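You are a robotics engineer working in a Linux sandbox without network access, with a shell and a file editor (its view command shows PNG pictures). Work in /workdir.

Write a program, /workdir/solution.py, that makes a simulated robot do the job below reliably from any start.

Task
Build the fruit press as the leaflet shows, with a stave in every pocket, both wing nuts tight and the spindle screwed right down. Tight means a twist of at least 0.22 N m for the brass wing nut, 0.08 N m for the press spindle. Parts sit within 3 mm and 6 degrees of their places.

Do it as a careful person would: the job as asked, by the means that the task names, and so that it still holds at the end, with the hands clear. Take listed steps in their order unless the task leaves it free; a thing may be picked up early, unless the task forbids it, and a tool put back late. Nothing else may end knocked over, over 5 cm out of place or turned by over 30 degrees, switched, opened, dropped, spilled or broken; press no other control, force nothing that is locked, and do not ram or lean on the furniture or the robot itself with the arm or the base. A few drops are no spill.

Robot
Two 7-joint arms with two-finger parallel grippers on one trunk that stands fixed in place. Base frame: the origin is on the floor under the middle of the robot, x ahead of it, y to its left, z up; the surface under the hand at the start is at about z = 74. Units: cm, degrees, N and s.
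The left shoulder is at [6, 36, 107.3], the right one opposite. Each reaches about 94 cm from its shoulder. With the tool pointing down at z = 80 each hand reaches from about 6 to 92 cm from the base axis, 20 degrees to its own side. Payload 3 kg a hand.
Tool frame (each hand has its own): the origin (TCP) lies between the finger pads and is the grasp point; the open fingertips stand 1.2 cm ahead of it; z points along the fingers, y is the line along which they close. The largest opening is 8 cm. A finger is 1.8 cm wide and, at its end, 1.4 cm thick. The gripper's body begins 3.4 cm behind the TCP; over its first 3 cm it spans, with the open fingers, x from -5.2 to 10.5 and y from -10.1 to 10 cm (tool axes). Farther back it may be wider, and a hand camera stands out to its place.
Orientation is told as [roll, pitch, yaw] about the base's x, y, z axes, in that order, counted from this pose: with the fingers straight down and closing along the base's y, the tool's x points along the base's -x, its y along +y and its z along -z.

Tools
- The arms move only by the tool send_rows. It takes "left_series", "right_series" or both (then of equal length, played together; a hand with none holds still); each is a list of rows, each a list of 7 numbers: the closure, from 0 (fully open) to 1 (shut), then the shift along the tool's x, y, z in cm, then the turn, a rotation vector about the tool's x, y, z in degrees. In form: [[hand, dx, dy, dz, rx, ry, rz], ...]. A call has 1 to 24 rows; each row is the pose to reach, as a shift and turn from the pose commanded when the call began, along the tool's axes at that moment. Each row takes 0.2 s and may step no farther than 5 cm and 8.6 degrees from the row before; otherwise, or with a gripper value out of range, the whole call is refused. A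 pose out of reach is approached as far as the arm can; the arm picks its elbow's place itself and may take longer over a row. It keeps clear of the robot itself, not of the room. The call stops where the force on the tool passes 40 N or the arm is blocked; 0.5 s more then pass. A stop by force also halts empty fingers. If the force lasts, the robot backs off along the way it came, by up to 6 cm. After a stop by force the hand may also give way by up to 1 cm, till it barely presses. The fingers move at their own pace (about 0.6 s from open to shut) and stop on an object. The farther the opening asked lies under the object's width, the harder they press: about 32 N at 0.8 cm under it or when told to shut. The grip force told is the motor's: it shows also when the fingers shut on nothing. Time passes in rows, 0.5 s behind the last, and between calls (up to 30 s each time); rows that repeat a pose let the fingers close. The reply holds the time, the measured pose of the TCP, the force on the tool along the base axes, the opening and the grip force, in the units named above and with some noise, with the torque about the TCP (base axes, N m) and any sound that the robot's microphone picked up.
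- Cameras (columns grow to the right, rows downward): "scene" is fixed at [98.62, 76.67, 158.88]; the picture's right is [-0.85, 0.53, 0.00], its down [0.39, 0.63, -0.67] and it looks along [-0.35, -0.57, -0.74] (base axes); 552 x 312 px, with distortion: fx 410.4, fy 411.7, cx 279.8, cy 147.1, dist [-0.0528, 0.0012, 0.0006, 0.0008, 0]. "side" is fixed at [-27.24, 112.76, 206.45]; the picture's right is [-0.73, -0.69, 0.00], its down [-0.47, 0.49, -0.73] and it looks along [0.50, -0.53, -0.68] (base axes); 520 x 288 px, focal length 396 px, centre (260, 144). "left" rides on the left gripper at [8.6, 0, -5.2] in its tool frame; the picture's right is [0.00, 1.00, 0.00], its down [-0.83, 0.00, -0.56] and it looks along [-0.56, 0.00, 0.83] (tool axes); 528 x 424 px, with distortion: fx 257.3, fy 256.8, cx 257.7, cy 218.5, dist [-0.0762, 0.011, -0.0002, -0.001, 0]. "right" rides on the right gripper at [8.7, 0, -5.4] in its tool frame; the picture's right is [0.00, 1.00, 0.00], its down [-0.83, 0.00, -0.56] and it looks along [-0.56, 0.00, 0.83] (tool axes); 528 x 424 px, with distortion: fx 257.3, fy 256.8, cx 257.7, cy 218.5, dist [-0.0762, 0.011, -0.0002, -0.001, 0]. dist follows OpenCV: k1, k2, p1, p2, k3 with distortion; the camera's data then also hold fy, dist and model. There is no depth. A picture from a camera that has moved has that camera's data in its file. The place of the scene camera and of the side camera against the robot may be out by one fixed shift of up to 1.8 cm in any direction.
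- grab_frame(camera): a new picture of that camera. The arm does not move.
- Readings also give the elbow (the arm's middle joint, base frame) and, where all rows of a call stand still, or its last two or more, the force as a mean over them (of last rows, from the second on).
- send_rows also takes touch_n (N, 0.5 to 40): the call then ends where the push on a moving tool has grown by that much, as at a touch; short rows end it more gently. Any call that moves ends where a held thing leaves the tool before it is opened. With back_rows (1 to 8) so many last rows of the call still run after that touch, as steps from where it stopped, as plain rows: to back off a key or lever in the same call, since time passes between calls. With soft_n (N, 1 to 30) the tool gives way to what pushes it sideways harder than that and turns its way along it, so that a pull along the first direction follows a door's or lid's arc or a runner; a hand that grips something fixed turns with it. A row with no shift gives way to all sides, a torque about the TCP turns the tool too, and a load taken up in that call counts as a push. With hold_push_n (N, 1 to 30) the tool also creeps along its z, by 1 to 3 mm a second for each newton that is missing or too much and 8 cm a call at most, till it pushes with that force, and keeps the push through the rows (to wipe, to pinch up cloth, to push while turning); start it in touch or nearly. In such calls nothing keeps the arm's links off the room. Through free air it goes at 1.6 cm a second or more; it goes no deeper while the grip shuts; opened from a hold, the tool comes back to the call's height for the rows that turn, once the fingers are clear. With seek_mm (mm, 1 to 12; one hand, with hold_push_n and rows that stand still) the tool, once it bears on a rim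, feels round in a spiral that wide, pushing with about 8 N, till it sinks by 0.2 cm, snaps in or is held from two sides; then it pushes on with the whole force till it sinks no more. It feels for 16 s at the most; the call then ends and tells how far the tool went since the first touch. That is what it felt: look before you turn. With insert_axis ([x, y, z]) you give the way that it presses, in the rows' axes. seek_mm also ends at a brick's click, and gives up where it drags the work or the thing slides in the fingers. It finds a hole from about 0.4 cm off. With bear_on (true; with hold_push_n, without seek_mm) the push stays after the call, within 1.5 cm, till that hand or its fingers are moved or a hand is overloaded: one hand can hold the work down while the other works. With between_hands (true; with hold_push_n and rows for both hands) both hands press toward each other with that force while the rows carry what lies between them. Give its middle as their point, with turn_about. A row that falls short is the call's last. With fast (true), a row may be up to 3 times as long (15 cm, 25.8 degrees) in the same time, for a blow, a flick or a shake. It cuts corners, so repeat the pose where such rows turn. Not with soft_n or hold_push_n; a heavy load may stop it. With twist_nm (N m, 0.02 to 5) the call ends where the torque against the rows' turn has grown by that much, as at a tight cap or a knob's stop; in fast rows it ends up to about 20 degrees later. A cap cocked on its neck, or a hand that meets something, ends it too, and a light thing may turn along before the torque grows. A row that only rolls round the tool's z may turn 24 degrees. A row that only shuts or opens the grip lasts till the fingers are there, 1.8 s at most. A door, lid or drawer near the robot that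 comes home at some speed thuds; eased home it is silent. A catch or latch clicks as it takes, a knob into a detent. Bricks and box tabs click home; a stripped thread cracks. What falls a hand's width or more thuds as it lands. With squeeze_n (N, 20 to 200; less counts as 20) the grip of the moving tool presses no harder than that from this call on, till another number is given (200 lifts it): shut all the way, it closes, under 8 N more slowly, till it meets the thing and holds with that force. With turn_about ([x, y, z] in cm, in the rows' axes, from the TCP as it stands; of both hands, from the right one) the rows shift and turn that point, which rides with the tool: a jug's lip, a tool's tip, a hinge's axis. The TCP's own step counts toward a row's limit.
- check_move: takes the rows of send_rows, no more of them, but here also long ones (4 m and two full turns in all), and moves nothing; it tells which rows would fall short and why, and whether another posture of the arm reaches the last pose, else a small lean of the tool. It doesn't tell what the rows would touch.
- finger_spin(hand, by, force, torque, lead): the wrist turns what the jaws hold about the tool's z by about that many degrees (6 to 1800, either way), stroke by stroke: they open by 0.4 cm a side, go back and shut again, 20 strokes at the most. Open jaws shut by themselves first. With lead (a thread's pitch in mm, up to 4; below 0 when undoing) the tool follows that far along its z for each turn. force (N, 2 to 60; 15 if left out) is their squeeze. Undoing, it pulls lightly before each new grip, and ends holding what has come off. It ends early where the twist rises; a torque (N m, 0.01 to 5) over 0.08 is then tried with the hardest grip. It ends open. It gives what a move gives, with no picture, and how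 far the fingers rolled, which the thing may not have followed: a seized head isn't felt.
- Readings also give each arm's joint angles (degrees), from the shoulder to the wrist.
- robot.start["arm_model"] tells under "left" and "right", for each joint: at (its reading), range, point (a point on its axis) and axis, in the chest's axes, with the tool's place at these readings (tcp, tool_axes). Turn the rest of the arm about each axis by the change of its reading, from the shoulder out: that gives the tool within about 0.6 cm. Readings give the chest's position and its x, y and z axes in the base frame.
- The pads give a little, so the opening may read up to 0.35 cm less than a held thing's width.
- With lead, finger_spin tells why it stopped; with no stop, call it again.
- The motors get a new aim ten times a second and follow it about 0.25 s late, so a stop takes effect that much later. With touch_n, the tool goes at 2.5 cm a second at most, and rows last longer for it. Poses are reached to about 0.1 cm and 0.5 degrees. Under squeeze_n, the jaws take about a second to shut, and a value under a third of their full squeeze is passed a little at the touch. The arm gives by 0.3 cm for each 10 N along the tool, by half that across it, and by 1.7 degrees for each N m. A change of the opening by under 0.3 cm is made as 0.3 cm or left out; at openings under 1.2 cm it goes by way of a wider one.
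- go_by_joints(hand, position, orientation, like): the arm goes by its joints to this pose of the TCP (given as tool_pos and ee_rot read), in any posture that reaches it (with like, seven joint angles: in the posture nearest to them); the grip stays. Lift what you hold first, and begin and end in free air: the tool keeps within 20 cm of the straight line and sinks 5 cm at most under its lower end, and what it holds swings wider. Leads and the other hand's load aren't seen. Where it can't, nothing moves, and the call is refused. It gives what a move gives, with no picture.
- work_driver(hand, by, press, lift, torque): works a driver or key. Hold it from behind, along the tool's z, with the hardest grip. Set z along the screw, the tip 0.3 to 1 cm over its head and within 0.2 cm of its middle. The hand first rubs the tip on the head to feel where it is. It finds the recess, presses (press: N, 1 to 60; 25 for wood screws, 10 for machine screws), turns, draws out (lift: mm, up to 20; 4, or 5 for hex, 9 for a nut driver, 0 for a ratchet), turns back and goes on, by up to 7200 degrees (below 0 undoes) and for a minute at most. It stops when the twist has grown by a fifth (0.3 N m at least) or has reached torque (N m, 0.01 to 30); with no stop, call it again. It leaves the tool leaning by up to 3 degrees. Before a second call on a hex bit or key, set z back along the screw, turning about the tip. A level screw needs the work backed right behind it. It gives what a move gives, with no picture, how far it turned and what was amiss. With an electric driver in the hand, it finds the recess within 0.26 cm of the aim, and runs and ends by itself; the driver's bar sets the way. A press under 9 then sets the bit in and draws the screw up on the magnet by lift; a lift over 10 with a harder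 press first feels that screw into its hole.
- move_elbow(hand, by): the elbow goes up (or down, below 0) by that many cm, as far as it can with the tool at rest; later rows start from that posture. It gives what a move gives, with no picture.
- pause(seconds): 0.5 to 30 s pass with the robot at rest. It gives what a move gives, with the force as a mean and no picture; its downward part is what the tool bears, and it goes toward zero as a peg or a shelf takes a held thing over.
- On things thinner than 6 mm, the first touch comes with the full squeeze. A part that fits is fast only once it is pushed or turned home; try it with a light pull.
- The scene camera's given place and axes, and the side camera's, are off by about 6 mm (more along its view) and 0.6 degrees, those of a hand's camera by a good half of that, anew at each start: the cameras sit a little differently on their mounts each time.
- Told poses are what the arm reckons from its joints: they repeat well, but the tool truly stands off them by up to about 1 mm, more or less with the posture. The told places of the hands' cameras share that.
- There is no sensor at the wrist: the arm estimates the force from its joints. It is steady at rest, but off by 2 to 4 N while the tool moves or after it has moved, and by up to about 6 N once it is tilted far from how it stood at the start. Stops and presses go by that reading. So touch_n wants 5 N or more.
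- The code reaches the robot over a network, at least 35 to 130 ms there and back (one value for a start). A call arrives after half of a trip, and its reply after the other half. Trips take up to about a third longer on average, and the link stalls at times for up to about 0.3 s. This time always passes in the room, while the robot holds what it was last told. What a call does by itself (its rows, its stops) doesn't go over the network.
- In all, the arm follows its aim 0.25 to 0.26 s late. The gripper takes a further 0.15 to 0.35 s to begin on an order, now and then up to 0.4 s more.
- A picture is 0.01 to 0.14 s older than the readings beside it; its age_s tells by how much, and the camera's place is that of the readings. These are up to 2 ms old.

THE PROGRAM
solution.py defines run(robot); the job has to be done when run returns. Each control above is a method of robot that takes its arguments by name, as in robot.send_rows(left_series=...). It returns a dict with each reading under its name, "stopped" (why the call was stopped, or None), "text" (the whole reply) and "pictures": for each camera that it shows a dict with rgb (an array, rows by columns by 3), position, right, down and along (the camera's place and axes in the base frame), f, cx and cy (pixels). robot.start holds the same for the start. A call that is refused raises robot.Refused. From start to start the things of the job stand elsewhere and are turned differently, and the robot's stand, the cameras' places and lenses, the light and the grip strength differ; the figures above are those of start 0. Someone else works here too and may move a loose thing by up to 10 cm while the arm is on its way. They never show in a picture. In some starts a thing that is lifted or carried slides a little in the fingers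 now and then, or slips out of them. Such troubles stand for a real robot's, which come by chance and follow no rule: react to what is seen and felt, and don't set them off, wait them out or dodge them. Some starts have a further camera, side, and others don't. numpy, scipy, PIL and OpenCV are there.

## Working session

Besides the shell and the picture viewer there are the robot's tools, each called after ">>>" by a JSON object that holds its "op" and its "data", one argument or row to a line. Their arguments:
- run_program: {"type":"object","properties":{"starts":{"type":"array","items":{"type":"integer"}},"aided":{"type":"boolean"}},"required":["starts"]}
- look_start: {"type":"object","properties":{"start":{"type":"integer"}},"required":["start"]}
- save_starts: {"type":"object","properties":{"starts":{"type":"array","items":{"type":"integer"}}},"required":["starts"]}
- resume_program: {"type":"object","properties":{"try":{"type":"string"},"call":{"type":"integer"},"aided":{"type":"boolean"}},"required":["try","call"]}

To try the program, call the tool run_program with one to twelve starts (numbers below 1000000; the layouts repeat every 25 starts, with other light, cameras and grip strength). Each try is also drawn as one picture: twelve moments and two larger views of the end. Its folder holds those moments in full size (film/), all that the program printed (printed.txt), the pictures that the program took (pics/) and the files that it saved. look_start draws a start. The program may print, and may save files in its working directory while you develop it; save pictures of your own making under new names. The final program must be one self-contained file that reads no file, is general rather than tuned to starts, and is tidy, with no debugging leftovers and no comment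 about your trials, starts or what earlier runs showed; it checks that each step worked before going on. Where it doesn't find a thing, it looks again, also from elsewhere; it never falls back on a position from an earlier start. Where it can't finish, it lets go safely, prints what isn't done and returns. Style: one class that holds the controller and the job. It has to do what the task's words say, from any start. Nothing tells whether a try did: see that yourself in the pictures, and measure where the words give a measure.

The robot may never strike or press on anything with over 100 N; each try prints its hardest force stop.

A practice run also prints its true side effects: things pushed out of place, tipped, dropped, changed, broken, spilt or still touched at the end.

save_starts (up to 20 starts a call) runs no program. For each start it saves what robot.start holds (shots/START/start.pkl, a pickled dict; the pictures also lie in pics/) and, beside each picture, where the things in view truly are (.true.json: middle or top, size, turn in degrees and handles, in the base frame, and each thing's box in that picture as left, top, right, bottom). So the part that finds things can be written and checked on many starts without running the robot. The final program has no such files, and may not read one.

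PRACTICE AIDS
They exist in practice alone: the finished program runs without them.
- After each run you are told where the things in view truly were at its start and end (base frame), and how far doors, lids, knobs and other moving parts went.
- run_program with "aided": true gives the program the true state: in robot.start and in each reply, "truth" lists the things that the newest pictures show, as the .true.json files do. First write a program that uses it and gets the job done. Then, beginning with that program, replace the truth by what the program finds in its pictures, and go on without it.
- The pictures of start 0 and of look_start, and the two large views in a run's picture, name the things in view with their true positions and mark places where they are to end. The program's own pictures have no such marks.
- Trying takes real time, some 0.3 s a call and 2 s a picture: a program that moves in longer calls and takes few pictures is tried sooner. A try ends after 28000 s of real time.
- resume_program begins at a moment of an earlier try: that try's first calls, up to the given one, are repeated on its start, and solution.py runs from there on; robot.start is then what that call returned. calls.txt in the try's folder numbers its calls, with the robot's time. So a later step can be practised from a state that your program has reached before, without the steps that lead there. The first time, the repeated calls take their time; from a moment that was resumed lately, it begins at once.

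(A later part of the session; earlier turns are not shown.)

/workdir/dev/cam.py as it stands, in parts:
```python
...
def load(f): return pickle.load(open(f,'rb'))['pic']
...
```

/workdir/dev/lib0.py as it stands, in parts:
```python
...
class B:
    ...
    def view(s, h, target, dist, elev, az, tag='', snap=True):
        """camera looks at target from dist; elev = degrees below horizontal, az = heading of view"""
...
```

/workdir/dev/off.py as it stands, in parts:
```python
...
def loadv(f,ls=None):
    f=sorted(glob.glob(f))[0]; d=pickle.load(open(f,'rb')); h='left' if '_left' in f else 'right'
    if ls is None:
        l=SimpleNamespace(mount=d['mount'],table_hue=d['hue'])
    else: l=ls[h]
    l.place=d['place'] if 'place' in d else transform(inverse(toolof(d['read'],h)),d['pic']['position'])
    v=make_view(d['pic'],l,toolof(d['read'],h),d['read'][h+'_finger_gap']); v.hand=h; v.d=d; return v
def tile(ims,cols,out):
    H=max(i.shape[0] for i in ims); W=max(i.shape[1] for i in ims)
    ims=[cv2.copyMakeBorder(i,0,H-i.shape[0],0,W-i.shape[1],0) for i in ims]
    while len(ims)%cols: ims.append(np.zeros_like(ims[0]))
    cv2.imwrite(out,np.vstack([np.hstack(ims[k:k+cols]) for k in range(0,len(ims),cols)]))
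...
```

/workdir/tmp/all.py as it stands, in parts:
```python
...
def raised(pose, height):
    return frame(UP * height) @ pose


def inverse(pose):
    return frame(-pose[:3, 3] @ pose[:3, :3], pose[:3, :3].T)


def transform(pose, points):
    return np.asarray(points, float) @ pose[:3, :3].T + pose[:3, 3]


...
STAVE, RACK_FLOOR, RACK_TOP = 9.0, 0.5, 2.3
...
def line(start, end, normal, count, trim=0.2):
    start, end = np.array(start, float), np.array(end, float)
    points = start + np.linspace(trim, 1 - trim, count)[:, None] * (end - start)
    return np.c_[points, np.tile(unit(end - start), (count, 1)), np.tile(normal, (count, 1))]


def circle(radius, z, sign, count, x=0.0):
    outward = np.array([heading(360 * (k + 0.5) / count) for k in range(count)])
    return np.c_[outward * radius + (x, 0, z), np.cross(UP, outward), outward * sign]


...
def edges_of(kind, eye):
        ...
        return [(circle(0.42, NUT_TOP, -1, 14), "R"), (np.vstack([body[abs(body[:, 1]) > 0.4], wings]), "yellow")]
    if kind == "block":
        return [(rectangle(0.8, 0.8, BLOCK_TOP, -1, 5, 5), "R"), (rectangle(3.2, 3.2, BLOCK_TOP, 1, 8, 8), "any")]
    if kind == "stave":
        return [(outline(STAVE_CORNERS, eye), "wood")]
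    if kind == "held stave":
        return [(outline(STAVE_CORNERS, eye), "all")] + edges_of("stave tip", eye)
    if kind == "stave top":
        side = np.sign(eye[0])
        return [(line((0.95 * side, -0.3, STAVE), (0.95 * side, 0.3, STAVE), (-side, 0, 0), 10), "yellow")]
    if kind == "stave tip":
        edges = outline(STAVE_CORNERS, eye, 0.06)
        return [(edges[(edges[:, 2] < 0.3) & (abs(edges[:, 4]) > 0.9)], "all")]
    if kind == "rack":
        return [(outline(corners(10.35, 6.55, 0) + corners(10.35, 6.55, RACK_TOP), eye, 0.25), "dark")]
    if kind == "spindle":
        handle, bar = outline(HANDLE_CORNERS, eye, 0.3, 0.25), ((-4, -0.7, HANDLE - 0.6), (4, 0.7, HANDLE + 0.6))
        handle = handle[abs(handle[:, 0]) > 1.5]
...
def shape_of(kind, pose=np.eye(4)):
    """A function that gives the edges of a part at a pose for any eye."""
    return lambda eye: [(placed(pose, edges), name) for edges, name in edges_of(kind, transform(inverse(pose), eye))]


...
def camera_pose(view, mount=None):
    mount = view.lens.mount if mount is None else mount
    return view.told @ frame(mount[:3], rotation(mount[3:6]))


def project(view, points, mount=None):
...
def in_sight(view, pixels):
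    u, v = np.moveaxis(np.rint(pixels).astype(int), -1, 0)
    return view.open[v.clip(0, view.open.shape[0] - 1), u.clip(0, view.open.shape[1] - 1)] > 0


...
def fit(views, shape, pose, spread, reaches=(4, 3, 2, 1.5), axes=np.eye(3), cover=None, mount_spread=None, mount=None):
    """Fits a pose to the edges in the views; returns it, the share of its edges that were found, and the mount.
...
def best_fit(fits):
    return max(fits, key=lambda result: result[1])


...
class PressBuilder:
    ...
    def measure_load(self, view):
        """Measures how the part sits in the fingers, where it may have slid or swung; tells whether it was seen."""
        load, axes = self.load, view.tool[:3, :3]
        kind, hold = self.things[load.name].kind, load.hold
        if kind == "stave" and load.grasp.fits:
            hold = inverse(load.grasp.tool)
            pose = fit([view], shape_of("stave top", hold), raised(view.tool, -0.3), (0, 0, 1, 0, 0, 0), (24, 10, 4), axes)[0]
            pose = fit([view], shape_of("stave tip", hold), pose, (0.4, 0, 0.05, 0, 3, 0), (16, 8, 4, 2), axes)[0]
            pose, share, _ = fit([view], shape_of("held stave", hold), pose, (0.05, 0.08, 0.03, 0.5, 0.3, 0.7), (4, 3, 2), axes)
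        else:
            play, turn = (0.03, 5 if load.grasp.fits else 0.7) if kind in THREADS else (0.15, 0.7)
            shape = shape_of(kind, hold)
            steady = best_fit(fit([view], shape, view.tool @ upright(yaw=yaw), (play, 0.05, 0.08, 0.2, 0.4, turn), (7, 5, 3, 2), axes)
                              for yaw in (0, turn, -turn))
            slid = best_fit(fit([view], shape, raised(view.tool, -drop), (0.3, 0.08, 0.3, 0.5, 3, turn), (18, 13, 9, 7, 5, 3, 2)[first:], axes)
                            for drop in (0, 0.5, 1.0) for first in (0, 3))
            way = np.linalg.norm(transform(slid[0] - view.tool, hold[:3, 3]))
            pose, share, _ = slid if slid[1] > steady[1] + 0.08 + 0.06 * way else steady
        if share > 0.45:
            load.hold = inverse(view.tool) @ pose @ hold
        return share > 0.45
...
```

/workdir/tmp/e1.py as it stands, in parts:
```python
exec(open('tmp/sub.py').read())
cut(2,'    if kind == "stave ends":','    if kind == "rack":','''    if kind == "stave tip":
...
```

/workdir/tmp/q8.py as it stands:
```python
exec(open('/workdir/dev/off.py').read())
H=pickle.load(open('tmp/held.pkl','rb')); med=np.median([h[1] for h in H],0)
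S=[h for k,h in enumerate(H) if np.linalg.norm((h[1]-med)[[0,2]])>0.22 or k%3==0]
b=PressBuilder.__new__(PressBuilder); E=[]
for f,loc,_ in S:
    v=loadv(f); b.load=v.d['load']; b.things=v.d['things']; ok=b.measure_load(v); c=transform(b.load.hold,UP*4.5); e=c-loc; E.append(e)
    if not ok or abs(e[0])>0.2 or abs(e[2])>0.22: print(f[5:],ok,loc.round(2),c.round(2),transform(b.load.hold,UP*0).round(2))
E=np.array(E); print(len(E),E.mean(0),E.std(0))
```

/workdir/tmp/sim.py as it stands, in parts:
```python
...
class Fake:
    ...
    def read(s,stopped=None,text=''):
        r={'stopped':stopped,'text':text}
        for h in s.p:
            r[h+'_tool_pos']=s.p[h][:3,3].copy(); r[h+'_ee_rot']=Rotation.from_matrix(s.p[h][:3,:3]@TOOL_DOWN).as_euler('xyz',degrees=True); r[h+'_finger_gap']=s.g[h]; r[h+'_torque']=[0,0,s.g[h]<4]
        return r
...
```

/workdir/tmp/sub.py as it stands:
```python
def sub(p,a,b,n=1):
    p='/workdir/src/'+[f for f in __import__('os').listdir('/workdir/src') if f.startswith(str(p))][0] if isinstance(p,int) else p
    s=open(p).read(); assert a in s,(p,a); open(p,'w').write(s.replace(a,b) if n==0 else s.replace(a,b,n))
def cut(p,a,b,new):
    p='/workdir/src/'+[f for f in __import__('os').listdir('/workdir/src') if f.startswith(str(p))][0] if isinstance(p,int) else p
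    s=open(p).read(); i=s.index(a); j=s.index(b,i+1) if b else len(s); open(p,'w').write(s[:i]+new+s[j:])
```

```bash
cd /workdir; sed -n '/^def make_view/,/^def fit(/p' src/3_*.py
```

```text
def make_view(picture, lens, tool, gap):
    """A hand camera's picture; the lens holds what has been learnt about that camera."""
    u, _, vt = np.linalg.svd(np.array([picture["right"], picture["down"], picture["along"]], float).T)
    view = SimpleNamespace(rgb=picture["rgb"].astype(np.float32), lens=lens, tool=tool, cache={},
                           told=frame(transform(tool, lens.place), u @ vt),
                           focal=np.array([picture["f"], picture.get("fy", picture["f"])]),
                           centre=np.array([picture["cx"], picture["cy"]]),
                           distortion=np.array(picture.get("dist", np.zeros(5)), float))
    view.open = np.ones(view.rgb.shape[:2], np.uint8)
    view.open[:3] = view.open[-28:] = view.open[:, :3] = view.open[:, -3:] = 0
    for low, high in finger_boxes(gap):
        for side in (1, -1):
            corners = [(x, side * y, z) for x in (low[0], high[0]) for y in (low[1], high[1]) for z in (low[2], high[2])]
            hull = cv2.convexHull(project(view, transform(tool, corners)).astype(np.int32))
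            cv2.fillConvexPoly(view.open, hull, 0)
            cv2.polylines(view.open, [hull], True, 0, 7)
    return view


def camera_pose(view, mount=None):
    mount = view.lens.mount if mount is None else mount
    return view.told @ frame(mount[:3], rotation(mount[3:6]))


def project(view, points, mount=None):
    camera = camera_pose(view, mount)
    local = (points - camera[:3, 3]) @ camera[:3, :3]
    x, y = np.moveaxis(np.clip(local[..., :2] / np.maximum(local[..., 2:], 0.5), -2, 2), -1, 0)
    k1, k2, p1, p2, k3 = view.distortion
    r2 = x * x + y * y
    radial = 1 + r2 * (k1 + r2 * (k2 + r2 * k3))
    bent = np.stack([x * radial + 2 * p1 * x * y + p2 * (r2 + 2 * x * x),
                     y * radial + 2 * p2 * x * y + p1 * (r2 + 2 * y * y)], -1)
    return bent * view.focal + view.centre


def sample(image, pixels, method=cv2.INTER_LINEAR):
    pixels = pixels.astype(np.float32)
    return cv2.remap(image, pixels[..., 0], pixels[..., 1], method, borderMode=cv2.BORDER_REPLICATE)


def in_sight(view, pixels):
    u, v = np.moveaxis(np.rint(pixels).astype(int), -1, 0)
    return view.open[v.clip(0, view.open.shape[0] - 1), u.clip(0, view.open.shape[1] - 1)] > 0


def channel(view, name):
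    """A picture's brightness in one mix of colours, or in several, for finding edges."""
    if name not in view.cache:
        wood = (-1, 3, -2)
        weights = {"R": (1, 0, 0), "red": (0.8, -1.1, 0), "yellow": (0.3, 0.7, -1), "wood": wood, "grey": (0.4, 0.3, 0.3),
                   "any": (0.4, 0.3, 0.3), "dark": (-0.4, -0.3, -0.3), "all": np.c_[np.eye(3), wood]}
        view.cache[name] = view.rgb @ np.float32(weights[name])
    return view.cache[name]


def hues(view):
    logs = np.log(cv2.GaussianBlur(view.rgb, (0, 0), 0.6) + 8)
    return np.dstack([logs[..., 0] - logs[..., 1], logs[..., 1] - logs[..., 2]]), logs.mean(2)


def colour_class(view, name):
    """How much each pixel belongs to a class of colours, from 0 to 1."""
    if "classes" not in view.cache:
        def ramp(value, width):
            return np.clip(value / width, 0, 1).astype(np.float32)
        hue, light = hues(view)
        a, b = np.moveaxis(hue - view.lens.table_hue, -1, 0)
        around = median_filter(cv2.resize(light, None, fx=0.125, fy=0.125, interpolation=cv2.INTER_AREA), 11)
        contrast = light - cv2.resize(around, light.shape[::-1])
        red, plain = ramp(a - b - 0.12, 0.25), 1 - ramp(abs(a + b) - 0.22, 0.15)
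        view.cache["classes"] = {
            "red": red, "yellow": ramp(b - 0.22, 0.2) * ramp(b - a, 0.12), "warm": ramp(a + b - 0.22, 0.2) * (1 - red),
            "wood": ramp(b - 0.15, 0.12) * ramp(b - a, 0.08),
            "steel": ramp(contrast - 0.02, 0.2) * plain, "black": ramp(-contrast - 0.2, 0.4) * plain,
            "hole": ramp(cv2.GaussianBlur(light, (0, 0), 6) - light - 0.1, 0.4)}
    return view.cache["classes"][name]


def plan_view(views, xs, ys, height, name, cover=None):
    """One class of colours on a level plane, merged from all pictures in which the cover does not hide it."""
    points = np.stack([*np.meshgrid(xs, ys, indexing="ij"), np.full((len(xs), len(ys)), TABLE + height)], -1)
    total, weights = 0, 1e-12
    for view in views:
        pixels = project(view, points)
        weight = in_sight(view, pixels) / ((points - view.told[:3, 3]) ** 2).sum(-1) ** 2
        weight *= unobstructed(view, points, cover)
        total, weights = total + weight * sample(colour_class(view, name), pixels), weights + weight
    return (total / weights).astype(np.float32)


def detect(views, kind, region, count=1, allowed=None, yaws=None, cover=None):
    """The best matches (score, pose) of a part on the table, within the region (x0, x1, y0, y1) and where allowed."""
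    size = {"pan": 13.5, "beam": 15.5, "rack": 16, "hoop": 9, "leaflet": 25}.get(kind, 7)
    xs, ys = (np.arange(low - size, high + size, CELL) for low, high in (region[:2], region[2:]))
    half = round(size / CELL)
    u, v = np.meshgrid(*[np.arange(-half, half + 1) * CELL] * 2, indexing="ij")
    planes = [plan_view(views, xs, ys, height, name, cover) for height, name, _, _ in pattern_of(kind, u, v)]
    best, best_yaw = -np.inf, 0
    for yaw in np.arange(0, max(SYMMETRY[kind], 1), 4 if size > 10 else 7.5) if yaws is None else yaws:
        c, s = heading(yaw)[:2]
        layers = pattern_of(kind, c * u + s * v, c * v - s * u)
        score = sum(cv2.matchTemplate(plane, (inside / inside.sum() - outside / outside.sum()).astype(np.float32), cv2.TM_CCORR)
                    for plane, (_, _, inside, outside) in zip(planes, layers)) / len(layers)
        best_yaw, best = np.where(score > best, yaw, best_yaw), np.maximum(best, score)
    xs, ys, matches = xs[half:-half], ys[half:-half], []
    if allowed is not None:
        best[~allowed(np.stack(np.meshgrid(xs, ys, indexing="ij"), -1))] = -np.inf
    for _ in range(count):
        i, j = np.unravel_index(best.argmax(), best.shape)
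        matches.append((float(best[i, j]), upright(xs[i], ys[j], TABLE, best_yaw[i, j])))
        best[np.hypot(xs[:, None] - xs[i], ys - ys[j]) < 3] = -np.inf
    return matches


def carve(views, name, region, cover, alike, cell):
    """Points in the space over the region, and how surely each holds something of a class of colours.

    Two pictures must show the colour there, other than on the things that are alike, and none may show another.
    """
    points = np.stack(np.meshgrid(np.arange(*region[:2], cell), np.arange(*region[2:], cell), TABLE + np.arange(cell / 2, 14, cell), indexing="ij"), -1)
    support = veto = 0
    for view in views:
        pixels = project(view, points)
        colour = sample(colour_class(view, name), pixels.reshape(len(pixels), -1, 2)).reshape(points.shape[:3])
        shown = in_sight(view, pixels) & unobstructed(view, points, cover, 1.0)
        support, veto = support + shown * colour * unobstructed(view, points, alike, -100), veto + shown * (1 - colour)
    return points, np.clip(support - 1, 0, 1) * np.clip(1.2 - 1.5 * veto, 0, 1)


def detect_staves(views, region, cover, alike, count=3, cell=0.5):
    """The best matches (score, pose) of a stave that lies, leans or stands anywhere in the region; its roll is left open."""
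    points, solid = carve(views, "wood", region, cover, alike, cell)
    solid = gaussian_filter(solid, 1.0, mode="constant")
    ways = np.array([rotation(UP * yaw) @ rotation((0, lean, 0)) for lean in range(0, 91, 10)
                     for yaw in np.arange(0, 360, 10 / max(heading(lean)[1], 0.03))])
    matches = []
    while len(matches) < count and solid.max() > 0.1:
        middles = np.argwhere(solid > 0.5 * solid.max())
        middles = middles[::math.ceil(len(middles) / 500)]
        steps = np.linspace(-0.45, 0.45, 9)[:, None, None] * STAVE / cell * ways[:, :, 2]
        scores = map_coordinates(solid, np.moveaxis(middles[:, None, None] + steps, -1, 0), order=1).mean(1)
        k, way = np.unravel_index(scores.argmax(), scores.shape)
        pose = frame(points[tuple(middles[k])], ways[way]) @ upright(z=-STAVE / 2)
        matches.append((float(scores[k, way]), pose))
        local = transform(inverse(pose), points)
        solid[(np.hypot(local[..., 0], local[..., 1]) < 2) & (abs(local[..., 2] - STAVE / 2) < 6)] = 0
    return matches


def find_edges(view, edges, name, reach, mount):
    """Looks along each edge's normal for the nearest strong step: its pixel, the normal, whether there is one.

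    In several colours at once, for the outline of a plain body, it takes the first strong step on the way out.
    """
    pixels = project(view, edges[:, :3], mount)
    along = project(view, edges[:, :3] + 0.02 * edges[:, 3:6], mount) - pixels
    along /= np.linalg.norm(along, axis=1)[:, None] + 1e-9
    normal = np.c_[-along[:, 1], along[:, 0]]
    normal *= np.where(((project(view, edges[:, :3] + 0.02 * edges[:, 6:], mount) - pixels) * normal).sum(1) < 0, -1, 1)[:, None]
    steps = np.arange(-reach - 2, reach + 2.01, 0.25)
    track = pixels[:, None] + steps[:, None] * normal[:, None]
    profile = sum(sample(channel(view, name), track + k * along[:, None], cv2.INTER_CUBIC) for k in (-1, 0, 1)) / 3
    slope = -4 * gaussian_filter1d(profile, 2.0, axis=1, order=1)
    if name in ("any", "all"):
        slope = abs(slope) if name == "any" else np.sqrt((slope ** 2).mean(2))
    peak = (slope >= np.roll(slope, 1, 1)) & (slope >= np.roll(slope, -1, 1)) & (abs(steps) <= reach)
    if name == "all":
        peak &= slope > np.maximum(0.3 * (slope * peak).max(1, keepdims=True), 3.5)
        peak &= peak.cumsum(1) == 1
    row, at = np.arange(len(edges)), np.where(peak, slope * np.exp(-0.5 * (steps / reach) ** 2), -1).argmax(1).clip(1, len(steps) - 2)
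    before, top, after = slope[row, at - 1], slope[row, at], slope[row, at + 1]
    offset = steps[at] + 0.125 * (before - after) / np.minimum(before - 2 * top + after, -1e-6)
    return pixels + offset[:, None] * normal, normal, peak[row, at] & (top > 2.0)


def depth_map(view, points):
    """How far the nearest of the points is in each patch of 4 x 4 pixels and its neighbours."""
    depth = np.full((view.rgb.shape[0] // 4 + 2, view.rgb.shape[1] // 4 + 2), 999, np.float32)
    ahead = (points - view.told[:3, 3]) @ view.told[:3, 2] > 2
    np.minimum.at(depth, patches(view, points[ahead]), np.linalg.norm(points[ahead] - view.told[:3, 3], axis=1))
    return cv2.erode(depth, np.ones((3, 3)))


def unobstructed(view, points, cover, margin=0.0):
    """Which of the points lie in front of the cover's, or by less than the margin behind them."""
    nearest = np.inf if cover is None else depth_map(view, cover)[patches(view, points)]
    return np.linalg.norm(points - view.told[:3, 3], axis=-1) < nearest + margin


def patches(view, points):
    u, v = np.moveaxis(project(view, points) // 4, -1, 0).astype(int) + 1
    return v.clip(0, view.rgb.shape[0] // 4 + 1), u.clip(0, view.rgb.shape[1] // 4 + 1)


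def fit(views, shape, pose, spread, reaches=(4, 3, 2, 1.5), axes=np.eye(3), cover=None, mount_spread=None, mount=None):
```

```bash
cd /workdir; cat > tmp/q9.py <<'E'
exec(open('/workdir/dev/off.py').read())
ims=[]
for f in sys.argv[1:]:
    v=loadv('runs/'+f); load=v.d['load']; hold=inverse(load.grasp.tool)
    im=cv2.resize(v.rgb[:,:,::-1].astype(np.uint8),None,fx=4,fy=4,interpolation=cv2.INTER_CUBIC)
    m=cv2.resize(v.open.astype(np.uint8),None,fx=4,fy=4,interpolation=cv2.INTER_NEAREST)
    cs,_=cv2.findContours(m,cv2.RETR_LIST,cv2.CHAIN_APPROX_NONE); cv2.drawContours(im,cs,-1,(255,0,255),1)
    pose=raised(v.tool,-0.3); eye=camera_pose(v)[:3,3]
    for E,ch in shape_of('stave top',hold)(transform(inverse(pose),eye)):
        px=project(v,transform(pose,E[:,:3])); ok=in_sight(v,px)
        for u,o in zip((px+.5)*4-.5,ok): cv2.circle(im,(int(u[0]),int(u[1])),1,(0,255,0) if o else (255,0,0),-1)
    c=(px.mean(0)*4).astype(int); ims.append(im[max(0,c[1]-200):c[1]+350,c[0]-170:c[0]+170])
tile(ims,4,'tmp/a.png')
E
python3 tmp/q9.py 044_start45/v058_left.pkl 053_start90/v044_left.pkl 061_start134/v063_left.pkl 061_start134/v064_left.pkl 049_start77/v048_left.pkl 045_start54/v059_left.pkl 061_start134/v061_left.pkl 061_start137/v043_left.pkl
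```

```text
Traceback (most recent call last):
  File "/workdir/tmp/q9.py", line 4, in <module>
    v=loadv('runs/'+f); load=v.d['load']; hold=inverse(load.grasp.tool)
                                                       ^^^^^^^^^^
AttributeError: 'NoneType' object has no attribute 'grasp'
```

```bash
cd /workdir; python3 tmp/q9.py 044_start45/v058_left.pkl 053_start90/v044_left.pkl 061_start134/v063_left.pkl 061_start134/v064_left.pkl 049_start77/v048_left.pkl 045_start54/v059_left.pkl 061_start134/v061_left.pkl 061_start137/v042_left.pkl
```

```text
(no output)
```

View /workdir/tmp/a.png

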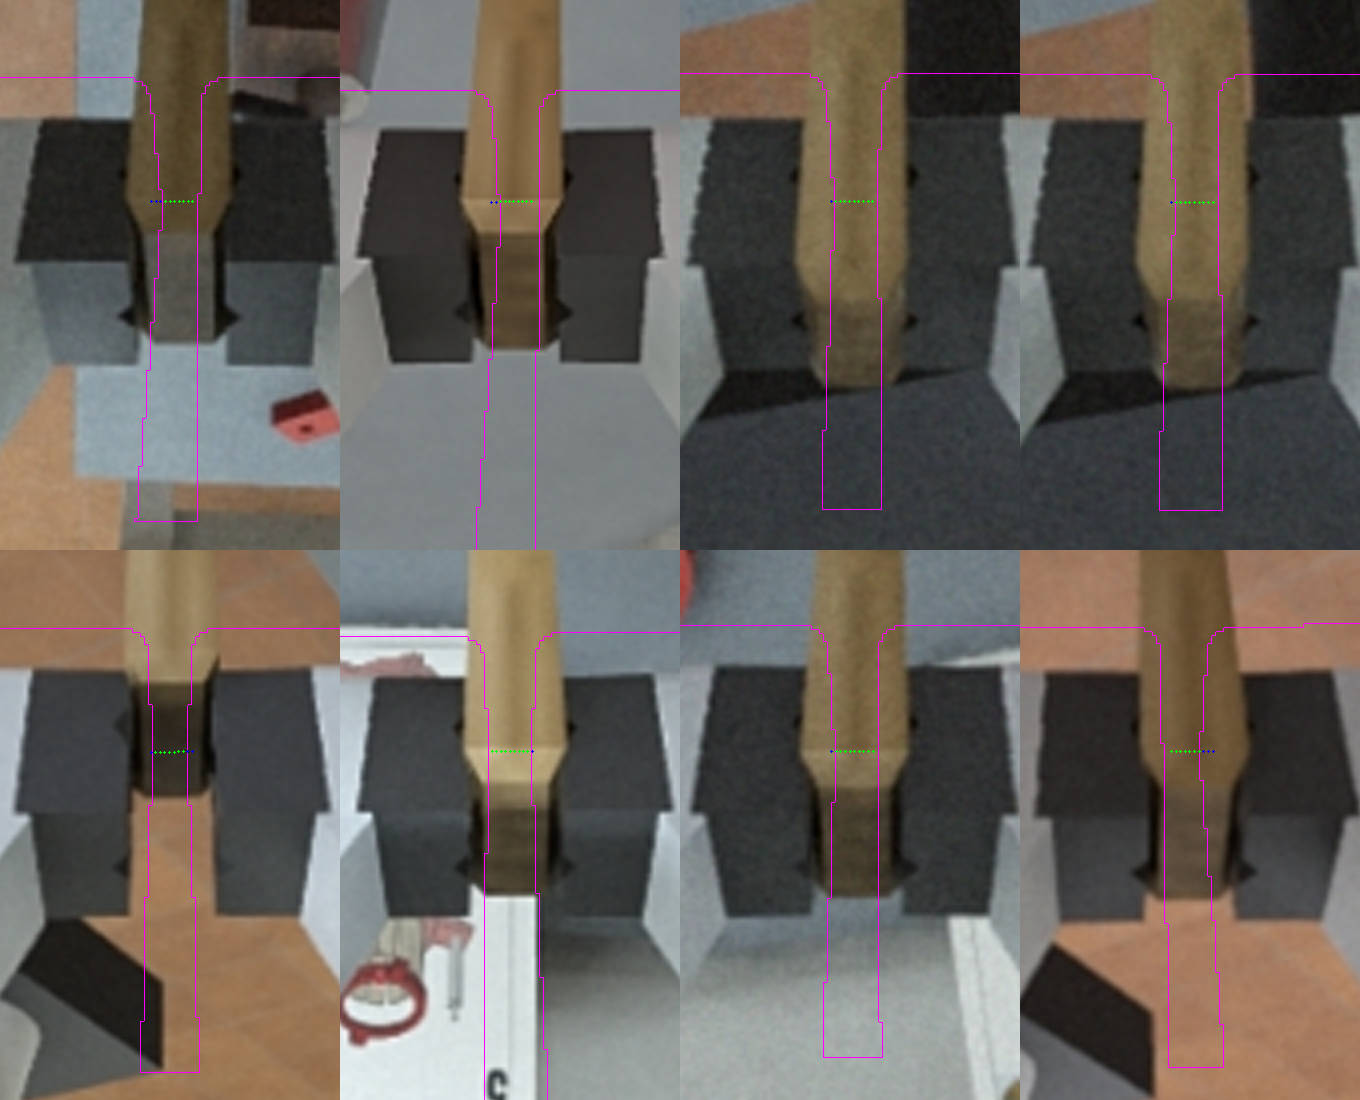

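```bash
cd /workdir; cat > tmp/e.py <<'E'
exec(open('tmp/sub.py').read())
sub(2,'(0.95 * side, -0.3, STAVE), (0.95 * side, 0.3, STAVE), (-side, 0, 0), 10)','(0.95 * side, -0.12, STAVE), (0.95 * side, 0.12, STAVE), (-side, 0, 0), 12)')
sub(6,'raised(view.tool, -0.3), (0, 0, 1, 0, 0, 0), (24, 10, 4), axes)','view.tool, (0, 0, 1, 0, 0, 0), (32, 10, 4), axes)')
E
python3 tmp/e.py; python3 tmp/q8.py
```

```text
044_start38/v074_left.pkl True [-0.04  0.01  4.25] [ 0.3  -0.    3.43] [ 0.42 -0.    7.93]
044_start39/v078_left.pkl True [-0.08 -0.04  4.08] [0.35 0.   3.09] [0.5  0.   7.59]
044_start41/v044_left.pkl True [-0.12  0.05  4.19] [0.36 0.02 3.21] [0.52 0.01 7.71]
044_start42/v057_left.pkl True [-0.   -0.06  4.22] [ 0.33 -0.03  3.3 ] [ 0.47 -0.07  7.8 ]
044_start43/v084_left.pkl True [-0.03 -0.03  4.2 ] [0.39 0.   3.05] [ 0.57 -0.01  7.55]
044_start44/v053_left.pkl True [-0.06 -0.04  4.12] [0.36 0.05 3.21] [0.51 0.06 7.71]
044_start44/v071_left.pkl True [0.03 0.04 4.22] [0.38 0.04 3.24] [0.55 0.09 7.73]
044_start44/v074_left.pkl True [-0.09 -0.02  4.45] [0.37 0.03 3.44] [0.54 0.03 7.93]
044_start45/v072_left.pkl True [ 0.01 -0.06  4.51] [0.42 0.07 3.54] [0.56 0.08 8.04]
044_start47/v059_left.pkl True [-0.07 -0.05  4.25] [0.36 0.02 3.37] [0.53 0.04 7.86]
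044_start47/v068_left.pkl True [-0.07  0.02  4.22] [0.37 0.04 3.29] [0.53 0.06 7.79]
044_start49/v047_left.pkl True [-0.03 -0.06  4.22] [ 0.41 -0.06  3.24] [ 0.58 -0.11  7.73]
044_start49/v056_left.pkl True [ 0.02 -0.07  4.21] [ 0.36 -0.03  3.25] [ 0.52 -0.08  7.75]
045_start51/v072_left.pkl True [-0.06 -0.03  4.28] [0.31 0.01 3.2 ] [0.46 0.02 7.7 ]
045_start52/v050_left.pkl True [0.01 0.02 4.18] [0.34 0.   3.13] [ 0.5  -0.    7.63]
045_start52/v053_left.pkl True [0.01 0.04 4.51] [ 0.38 -0.01  3.42] [0.55 0.   7.92]
045_start52/v068_left.pkl True [ 0.11 -0.01  4.28] [0.42 0.02 3.28] [0.61 0.03 7.77]
045_start53/v055_left.pkl True [-0.06  0.02  4.15] [0.34 0.01 3.16] [ 0.52 -0.01  7.66]
045_start54/v050_left.pkl True [0.09 0.1  4.19] [0.43 0.02 3.11] [0.61 0.03 7.61]
045_start54/v059_left.pkl True [-0.09  0.11  4.25] [0.44 0.02 3.16] [0.62 0.02 7.65]
045_start54/v068_left.pkl True [0.   0.04 4.24] [ 0.39 -0.    3.2 ] [ 0.53 -0.    7.69]
045_start54/v077_left.pkl True [-0.21  0.04  4.29] [0.05 0.02 3.94] [0.07 0.05 8.44]
045_start57/v057_left.pkl True [-0.04 -0.02  4.21] [0.35 0.02 3.38] [0.52 0.02 7.88]
045_start57/v072_left.pkl True [-0.22  0.    4.87] [0.36 0.   3.86] [0.52 0.01 8.36]
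045_start57/v073_left.pkl True [-0.14 -0.04  4.86] [ 0.21 -0.01  4.23] [ 0.31 -0.04  8.73]
045_start57/v082_left.pkl True [-0.03 -0.06  4.45] [0.34 0.02 3.53] [0.48 0.02 8.03]
045_start57/v083_left.pkl True [-0.09 -0.07  4.49] [0.35 0.03 3.48] [0.51 0.05 7.97]
045_start58/v075_left.pkl True [ 0.05 -0.    4.44] [ 0.44 -0.    3.4 ] [0.63 0.   7.9 ]
045_start59/v071_left.pkl True [-0.01 -0.09  4.18] [ 0.38 -0.03  3.15] [ 0.54 -0.05  7.65]
045_start60/v060_left.pkl True [0.11 0.06 4.49] [0.37 0.02 3.41] [0.54 0.02 7.9 ]
045_start61/v088_left.pkl True [-0.08 -0.05  4.25] [0.34 0.01 3.24] [0.49 0.01 7.73]
045_start61/v106_left.pkl True [-0.05 -0.03  4.25] [0.38 0.01 3.24] [0.55 0.01 7.73]
048_start61/v083_left.pkl True [-0.16 -0.04  4.43] [0.36 0.03 3.31] [0.52 0.03 7.81]
048_start63/v047_left.pkl True [-0.03 -0.04  4.24] [ 0.4  -0.01  3.21] [ 0.58 -0.04  7.71]
048_start63/v074_left.pkl True [-0.14 -0.02  4.18] [0.38 0.05 3.19] [0.55 0.06 7.69]
048_start68/v059_left.pkl True [-0.06  0.04  4.22] [0.43 0.03 3.06] [0.61 0.04 7.56]
048_start68/v077_left.pkl True [0.01 0.01 4.15] [0.46 0.   3.06] [ 0.65 -0.01  7.56]
048_start70/v060_left.pkl True [-0.03 -0.03  4.13] [ 0.39 -0.03  3.18] [ 0.56 -0.05  7.68]
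049_start71/v072_left.pkl True [-0.17 -0.03  4.16] [0.38 0.02 3.04] [0.54 0.04 7.54]
049_start72/v055_left.pkl True [-0.04  0.    4.21] [0.41 0.   3.24] [0.57 0.02 7.73]
049_start72/v064_left.pkl True [-0.27  0.07  4.02] [ 0.28 -0.01  3.12] [ 0.4  -0.01  7.62]
049_start72/v073_left.pkl True [-0.14  0.06  4.13] [ 0.35 -0.    3.12] [0.5  0.01 7.61]
049_start73/v042_left.pkl True [0.01 0.04 4.44] [ 0.49 -0.01  3.23] [ 0.7  -0.01  7.73]
049_start75/v048_left.pkl True [-0.12 -0.02  4.21] [0.35 0.01 3.13] [0.5  0.04 7.63]
049_start76/v084_left.pkl True [-0.01  0.05  4.48] [ 0.34 -0.02  3.54] [ 0.5  -0.02  8.04]
049_start77/v058_left.pkl True [-0.04  0.01  4.18] [ 0.37 -0.01  3.18] [ 0.53 -0.03  7.68]
049_start78/v058_left.pkl True [-0.03 -0.07  4.18] [0.02 0.01 3.86] [0.07 0.   8.36]
049_start79/v053_left.pkl True [-0.04  0.01  4.18] [0.32 0.01 3.29] [0.46 0.01 7.79]
049_start79/v071_left.pkl True [-0.13 -0.02  4.44] [0.31 0.02 3.5 ] [0.45 0.02 8.  ]
049_start80/v039_left.pkl True [0.01 0.01 4.16] [0.31 0.02 3.4 ] [0.46 0.03 7.9 ]
049_start80/v057_left.pkl True [-0.    0.05  4.25] [0.33 0.03 3.43] [0.48 0.06 7.93]
049_start81/v052_left.pkl True [-0.05 -0.01  4.15] [0.4  0.   3.16] [0.57 0.02 7.66]
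049_start81/v062_left.pkl True [-0.   -0.04  5.19] [ 0.2  -0.03  5.09] [ 0.3  -0.05  9.59]
049_start81/v068_left.pkl True [-0.   -0.01  4.17] [ 0.39 -0.03  3.18] [ 0.55 -0.04  7.68]
049_start82/v053_left.pkl True [ 0.04 -0.03  4.22] [ 0.4  -0.02  3.21] [ 0.57 -0.05  7.71]
049_start82/v062_left.pkl True [ 0.02 -0.03  4.26] [0.07 0.01 4.04] [0.06 0.01 8.54]
049_start82/v071_left.pkl True [0.01 0.08 4.25] [ 0.4  -0.01  3.23] [ 0.56 -0.02  7.72]
053_start83/v049_left.pkl True [ 0.06 -0.02  4.24] [ 0.41 -0.02  3.24] [ 0.59 -0.02  7.74]
053_start83/v067_left.pkl True [-0.07 -0.    4.1 ] [ 0.36 -0.02  3.14] [ 0.52 -0.02  7.64]
053_start84/v040_left.pkl True [0.02 0.02 4.22] [ 0.4  -0.01  3.24] [ 0.58 -0.01  7.74]
053_start84/v058_left.pkl True [-0.05 -0.01  4.23] [0.42 0.   3.22] [0.61 0.01 7.71]
053_start85/v056_left.pkl True [0.1  0.   4.19] [ 0.39 -0.02  3.27] [ 0.56 -0.03  7.76]
053_start85/v074_left.pkl True [-0.01  0.06  4.32] [ 0.35 -0.03  3.33] [ 0.51 -0.04  7.83]
053_start86/v053_left.pkl True [-0.06 -0.03  4.46] [0.4  0.01 3.45] [ 0.58 -0.01  7.95]
053_start86/v071_left.pkl True [-0.02 -0.04  4.25] [0.39 0.02 3.24] [0.55 0.03 7.73]
053_start87/v053_left.pkl True [ 0.03 -0.03  4.19] [ 0.32 -0.01  3.3 ] [ 0.46 -0.01  7.8 ]
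053_start87/v071_left.pkl True [0.02 0.09 4.18] [0.33 0.01 3.31] [0.48 0.03 7.8 ]
053_start87/v097_left.pkl True [0.01 0.04 4.17] [ 0.37 -0.01  3.32] [0.53 0.01 7.81]
053_start88/v045_left.pkl True [ 0.16 -0.05  4.24] [ 0.46 -0.04  3.13] [ 0.65 -0.06  7.63]
053_start88/v054_left.pkl True [-0.01  0.13  4.17] [ 0.35 -0.    3.19] [0.51 0.   7.69]
053_start88/v072_left.pkl True [-0.12  0.13  4.22] [ 0.31 -0.    3.11] [0.47 0.01 7.61]
053_start89/v053_left.pkl True [-0.06 -0.02  4.21] [0.38 0.03 3.18] [0.55 0.03 7.68]
053_start89/v062_left.pkl True [-0.06 -0.04  4.2 ] [ 0.39 -0.02  3.19] [ 0.56 -0.04  7.68]
053_start89/v071_left.pkl True [-0.1   0.04  4.28] [0.36 0.04 3.21] [0.52 0.06 7.7 ]
053_start90/v044_left.pkl True [0.08 0.02 4.21] [0.45 0.01 3.04] [0.62 0.   7.54]
053_start91/v059_left.pkl True [-0.02  0.11  4.21] [ 0.35 -0.01  3.25] [0.51 0.01 7.75]
053_start92/v048_left.pkl True [-0.1  -0.1   4.18] [ 0.43 -0.02  3.12] [ 0.62 -0.05  7.62]
053_start92/v066_left.pkl True [-0.15 -0.02  4.16] [ 0.38 -0.03  3.14] [ 0.54 -0.04  7.64]
057_start100/v044_left.pkl True [0.01 0.11 4.21] [ 0.38 -0.02  3.25] [ 0.54 -0.02  7.75]
057_start100/v053_left.pkl True [ 0.06 -0.13  4.2 ] [0.42 0.01 3.11] [ 0.61 -0.04  7.6 ]
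057_start100/v071_left.pkl True [-0.03 -0.03  4.25] [0.31 0.02 3.27] [0.43 0.03 7.77]
057_start102/v045_left.pkl True [ 0.05 -0.01  4.18] [ 0.43 -0.01  3.21] [ 0.62 -0.02  7.71]
057_start102/v063_left.pkl True [-0.07 -0.01  4.27] [0.37 0.   3.18] [0.54 0.   7.67]
057_start83/v049_left.pkl True [ 0.02 -0.03  4.26] [ 0.41 -0.01  3.29] [ 0.58 -0.01  7.78]
057_start83/v058_left.pkl True [0.03 0.02 4.38] [ 0.43 -0.01  3.42] [ 0.61 -0.    7.91]
057_start83/v067_left.pkl True [-0.05  0.02  4.31] [ 0.36 -0.03  3.25] [0.51 0.   7.74]
057_start85/v056_left.pkl True [0.02 0.08 4.13] [ 0.33 -0.01  3.26] [ 0.47 -0.02  7.76]
057_start85/v081_left.pkl True [-0.12  0.11  4.28] [0.34 0.03 3.29] [0.48 0.03 7.79]
057_start94/v041_left.pkl True [-0.04 -0.02  4.22] [ 0.47 -0.03  3.16] [ 0.67 -0.06  7.66]
057_start94/v068_left.pkl True [-0.03 -0.04  4.17] [0.45 0.02 3.17] [0.64 0.04 7.66]
057_start96/v047_left.pkl True [-0.03 -0.05  4.17] [0.34 0.02 3.22] [ 0.48 -0.01  7.72]
057_start98/v047_left.pkl True [-0.04  0.06  4.16] [ 0.39 -0.04  3.2 ] [ 0.56 -0.04  7.7 ]
058_start104/v047_left.pkl True [-0.1   0.    4.12] [0.34 0.01 3.17] [0.5  0.01 7.67]
058_start104/v065_left.pkl True [-0.13 -0.01  4.11] [0.35 0.02 3.18] [0.5  0.02 7.68]
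058_start106/v049_left.pkl True [-0.03  0.05  4.15] [0.37 0.01 3.25] [ 0.52 -0.    7.75]
058_start106/v052_left.pkl True [-0.15  0.11  4.41] [0.33 0.04 3.37] [0.48 0.04 7.87]
058_start106/v067_left.pkl True [0.03 0.12 4.17] [0.35 0.05 3.23] [0.51 0.06 7.72]
058_start107/v044_left.pkl True [-0.04 -0.06  4.29] [ 0.37 -0.    3.16] [ 0.52 -0.    7.65]
058_start108/v045_left.pkl True [-0.04  0.02  4.2 ] [ 0.38 -0.02  3.23] [ 0.55 -0.03  7.73]
058_start108/v063_left.pkl True [-0.05  0.05  4.25] [ 0.39 -0.01  3.22] [0.56 0.01 7.71]
058_start110/v057_left.pkl True [-0.01 -0.06  4.2 ] [0.09 0.03 3.87] [0.13 0.05 8.37]
058_start111/v053_left.pkl True [0.05 0.   4.14] [ 0.45 -0.02  3.15] [ 0.63 -0.04  7.65]
058_start112/v049_left.pkl True [-0.06 -0.02  4.2 ] [0.43 0.03 3.22] [0.6  0.05 7.71]
058_start112/v067_left.pkl True [-0.16 -0.01  4.52] [0.5  0.   3.22] [0.72 0.02 7.71]
058_start113/v072_left.pkl True [-0.09  0.02  4.19] [0.38 0.08 3.21] [0.54 0.12 7.7 ]
058_start114/v068_left.pkl True [-0.    0.02  4.27] [0.37 0.03 3.28] [0.53 0.04 7.78]
058_start114/v077_left.pkl True [-0.   -0.06  4.2 ] [0.37 0.01 3.24] [ 0.54 -0.    7.73]
058_start114/v086_left.pkl True [-0.1   0.02  4.17] [0.34 0.01 3.23] [0.49 0.02 7.73]
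058_start115/v069_left.pkl True [-0.19 -0.01  4.22] [0.34 0.03 3.18] [0.49 0.05 7.67]
059_start116/v047_left.pkl True [-0.06  0.03  4.22] [ 0.43 -0.01  3.22] [ 0.63 -0.    7.71]
059_start116/v062_left.pkl True [-0.12  0.06  4.48] [ 0.37 -0.02  3.37] [ 0.53 -0.02  7.86]
059_start118/v050_left.pkl True [-0.03  0.04  4.16] [0.4  0.01 3.25] [0.57 0.04 7.75]
059_start119/v041_left.pkl True [ 0.06 -0.02  4.25] [0.45 0.01 3.27] [0.65 0.03 7.76]
059_start122/v072_left.pkl True [-0.13 -0.01  4.26] [0.35 0.02 3.13] [0.51 0.02 7.63]
059_start124/v050_left.pkl True [-0.1  -0.01  4.19] [0.39 0.03 3.12] [0.56 0.06 7.62]
059_start125/v056_left.pkl True [-0.07 -0.09  4.27] [0.39 0.02 3.17] [ 0.54 -0.01  7.66]
059_start125/v065_left.pkl True [-0.03 -0.02  4.16] [0.39 0.05 3.13] [0.54 0.06 7.63]
059_start135/v052_left.pkl True [ 0.   -0.1   4.18] [ 0.41 -0.01  3.18] [ 0.59 -0.02  7.68]
059_start135/v070_left.pkl True [-0.07 -0.06  4.22] [ 0.43 -0.01  3.14] [ 0.62 -0.04  7.64]
059_start139/v065_left.pkl True [-0.08 -0.    4.22] [0.38 0.02 3.18] [0.56 0.01 7.68]
059_start139/v074_left.pkl True [-0.04  0.02  4.23] [0.37 0.01 3.26] [0.54 0.01 7.75]
061_start120/v048_left.pkl True [-0.09 -0.09  4.32] [ 0.35 -0.    3.23] [ 0.5  -0.01  7.73]
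061_start126/v051_left.pkl True [ 0.08 -0.1   4.13] [ 0.38 -0.02  3.23] [ 0.54 -0.06  7.73]
061_start127/v045_left.pkl True [-0.04 -0.04  4.61] [-0.06  0.    3.32] [-0.07  0.    7.82]
061_start127/v048_left.pkl True [-0.03 -0.01  4.22] [-0.05  0.02  3.38] [-0.09  0.02  7.88]
061_start128/v034_left.pkl True [0.07 0.07 4.21] [ 0.43 -0.02  3.25] [ 0.61 -0.03  7.75]
061_start130/v037_left.pkl True [-0.08  0.02  4.16] [0.36 0.03 3.33] [0.51 0.05 7.83]
061_start130/v053_left.pkl True [-0.1   0.07  4.15] [ 0.37 -0.01  3.27] [ 0.54 -0.03  7.76]
061_start130/v066_left.pkl True [-0.08 -0.05  5.2 ] [ 0.48 -0.11  4.06] [ 0.67 -0.25  8.55]
061_start131/v050_left.pkl True [ 0.03 -0.04  4.21] [ 0.41 -0.01  3.16] [ 0.58 -0.02  7.66]
061_start131/v066_left.pkl True [-0.01 -0.02  4.16] [ 0.42 -0.01  3.23] [ 0.58 -0.02  7.72]
061_start132/v050_left.pkl True [-0.04  0.03  4.2 ] [0.37 0.03 3.25] [0.52 0.05 7.75]
061_start132/v068_left.pkl True [-0.13 -0.04  4.29] [ 0.38 -0.    3.21] [ 0.54 -0.02  7.71]
061_start134/v061_left.pkl True [-0.02 -0.1   4.19] [0.03 0.02 3.26] [0.04 0.02 7.76]
061_start134/v063_left.pkl True [0.26 0.03 3.75] [0.53 0.03 3.6 ] [0.75 0.04 8.09]
061_start134/v064_left.pkl True [0.17 0.04 3.84] [0.5  0.05 3.6 ] [0.7  0.03 8.1 ]
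061_start134/v065_left.pkl True [0.17 0.04 3.84] [0.53 0.05 3.57] [0.72 0.04 8.07]
061_start134/v066_left.pkl True [0.22 0.01 3.77] [0.47 0.02 3.62] [0.67 0.03 8.12]
061_start134/v067_left.pkl True [0.22 0.04 3.8 ] [0.48 0.03 3.6 ] [0.69 0.03 8.1 ]
061_start134/v068_left.pkl True [0.23 0.04 3.84] [0.47 0.02 3.61] [0.68 0.01 8.1 ]
061_start134/v069_left.pkl True [ 0.24 -0.02  3.76] [0.52 0.05 3.59] [0.74 0.04 8.08]
061_start134/v070_left.pkl True [0.2  0.08 3.82] [0.48 0.03 3.6 ] [0.68 0.03 8.1 ]
061_start134/v071_left.pkl True [0.2  0.02 3.82] [0.44 0.03 3.63] [0.63 0.02 8.13]
061_start134/v072_left.pkl True [0.17 0.05 3.8 ] [0.44 0.02 3.62] [0.62 0.03 8.12]
061_start134/v073_left.pkl True [0.17 0.06 3.75] [0.43 0.02 3.61] [0.61 0.02 8.1 ]
061_start134/v075_left.pkl True [0.24 0.05 3.86] [0.45 0.04 3.6 ] [0.64 0.03 8.09]
061_start134/v076_left.pkl True [0.14 0.04 3.8 ] [0.42 0.02 3.62] [0.6  0.03 8.12]
061_start134/v077_left.pkl True [0.18 0.01 3.82] [0.46 0.02 3.58] [0.63 0.01 8.07]
061_start134/v078_left.pkl True [0.15 0.02 3.8 ] [0.38 0.04 3.62] [0.54 0.04 8.12]
061_start134/v087_left.pkl True [-0.11 -0.01  4.2 ] [-0.11  0.05  3.27] [-0.16  0.07  7.77]
061_start136/v063_left.pkl True [-0.01 -0.01  4.5 ] [ 0.42 -0.01  3.42] [ 0.6  -0.    7.91]
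061_start136/v081_left.pkl True [0.01 0.01 4.26] [ 0.37 -0.01  3.26] [ 0.53 -0.03  7.76]
061_start137/v051_left.pkl True [-0.04  0.03  4.22] [ 0.39 -0.05  3.23] [ 0.53 -0.05  7.73]
061_start137/v077_left.pkl True [-0.11  0.05  4.21] [ 0.35 -0.02  3.19] [0.48 0.02 7.69]
495 [ 0.136  0.004 -0.303] [0.184 0.05  0.43 ]
```

```bash
cd /workdir; cat > tmp/e.py <<'E'
exec(open('tmp/sub.py').read())
sub(2,'''        side = np.sign(eye[0])
        return [(line((0.95 * side, -0.12, STAVE), (0.95 * side, 0.12, STAVE), (-side, 0, 0), 12), "yellow")]''','''        side = np.sign(eye[0])
        return [(line((x * side, -0.12, STAVE), (x * side, 0.12, STAVE), (-side, 0, 0), 8), name) for x, name in ((0.95, "yellow"), (-0.95, "any"))]''')
sub(6,'''pose = fit([view], shape_of("stave top", hold), view.tool, (0, 0, 1, 0, 0, 0), (32, 10, 4), axes)[0]''','''pose = best_fit(fit([view], shape_of("stave top", hold), raised(view.tool, -drop), (0, 0, 1, 0, 0, 0), (5, 3), axes)
                            for drop in (0.3, 0, 0.6, -0.3, 0.9, -0.6, 1.2))[0]''')
E
python3 tmp/e.py; python3 tmp/q8.py | tail -50; sed -n '/^def best_fit/,/^$/p' src/3_*.py; grep -n "STAVE_CORNERS =" src/*.py
```

```text
044_start49/v086_left.pkl True [-0.06 -0.04  4.18] [0.09 0.04 3.87] [0.12 0.04 8.37]
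048_start69/v055_left.pkl True [ 0.03 -0.05  4.18] [ 0.14 -0.02  3.85] [ 0.22 -0.05  8.35]
049_start81/v061_left.pkl True [-0.02 -0.01  5.27] [0.58 0.   3.91] [0.82 0.   8.4 ]
049_start81/v062_left.pkl True [-0.   -0.04  5.19] [-0.06 -0.02  3.5 ] [-0.07 -0.04  8.  ]
049_start82/v071_left.pkl True [0.01 0.08 4.25] [-0.21 -0.    4.76] [-0.31 -0.01  9.26]
053_start83/v049_left.pkl True [ 0.06 -0.02  4.24] [-0.08 -0.01  4.48] [-0.12  0.    8.98]
053_start83/v067_left.pkl True [-0.07 -0.    4.1 ] [-0.23  0.    4.62] [-0.34  0.01  9.12]
058_start110/v057_left.pkl True [-0.01 -0.06  4.2 ] [0.08 0.03 3.87] [0.13 0.05 8.37]
058_start111/v071_left.pkl True [ 0.03 -0.03  4.22] [-0.11  0.01  4.58] [-0.17  0.01  9.08]
059_start118/v068_left.pkl True [0.01 0.01 4.12] [-0.12  0.02  4.48] [-0.19  0.04  8.98]
061_start130/v049_left.pkl True [-0.02  0.09  5.34] [0.43 0.01 4.21] [0.61 0.01 8.71]
061_start130/v050_left.pkl True [0.09 0.02 5.26] [ 0.52 -0.01  4.22] [ 0.73 -0.03  8.72]
061_start133/v041_left.pkl True [-0.02 -0.03  4.18] [-0.15 -0.01  4.51] [-0.24 -0.03  9.01]
061_start134/v061_left.pkl True [-0.02 -0.1   4.19] [-0.27  0.01  4.2 ] [-0.41  0.01  8.7 ]
061_start134/v063_left.pkl True [0.26 0.03 3.75] [0.18 0.   4.54] [0.23 0.   9.04]
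061_start134/v064_left.pkl True [0.17 0.04 3.84] [0.09 0.02 4.63] [0.13 0.   9.12]
061_start134/v065_left.pkl True [0.17 0.04 3.84] [0.24 0.03 4.25] [0.34 0.04 8.75]
061_start134/v066_left.pkl True [0.22 0.01 3.77] [ 0.05 -0.    4.66] [ 0.08 -0.    9.16]
061_start134/v067_left.pkl True [0.22 0.04 3.8 ] [0.5  0.03 3.59] [0.69 0.03 8.09]
061_start134/v068_left.pkl True [0.23 0.04 3.84] [0.5  0.03 3.59] [0.69 0.01 8.08]
061_start134/v069_left.pkl True [ 0.24 -0.02  3.76] [0.55 0.05 3.57] [0.75 0.04 8.06]
061_start134/v070_left.pkl True [0.2  0.08 3.82] [0.49 0.03 3.6 ] [0.68 0.03 8.1 ]
061_start134/v071_left.pkl True [0.2  0.02 3.82] [0.47 0.04 3.61] [0.64 0.02 8.11]
061_start134/v072_left.pkl True [0.17 0.05 3.8 ] [0.46 0.03 3.6 ] [0.63 0.03 8.1 ]
061_start134/v073_left.pkl True [0.17 0.06 3.75] [0.44 0.02 3.6 ] [0.61 0.02 8.1 ]
061_start134/v074_left.pkl True [0.26 0.05 3.83] [0.18 0.03 4.32] [0.23 0.03 8.82]
061_start134/v075_left.pkl True [0.24 0.05 3.86] [0.47 0.04 3.58] [0.64 0.03 8.08]
061_start134/v076_left.pkl True [0.14 0.04 3.8 ] [0.45 0.02 3.6 ] [0.61 0.03 8.1 ]
061_start134/v077_left.pkl True [0.18 0.01 3.82] [0.44 0.02 3.61] [0.6  0.01 8.11]
061_start134/v078_left.pkl True [0.15 0.02 3.8 ] [0.4  0.04 3.6 ] [0.55 0.04 8.1 ]
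495 [ 0.027  0.004 -0.033] [0.081 0.049 0.156]
def best_fit(fits):
    return max(fits, key=lambda result: result[1])

src/2_shapes.py:82:STAVE_CORNERS = corners(0.95, 0.3, 0) + corners(1.1, 0.45, 0.25) + corners(1.1, 0.45, STAVE - 0.25) + corners(0.95, 0.3, STAVE)
```

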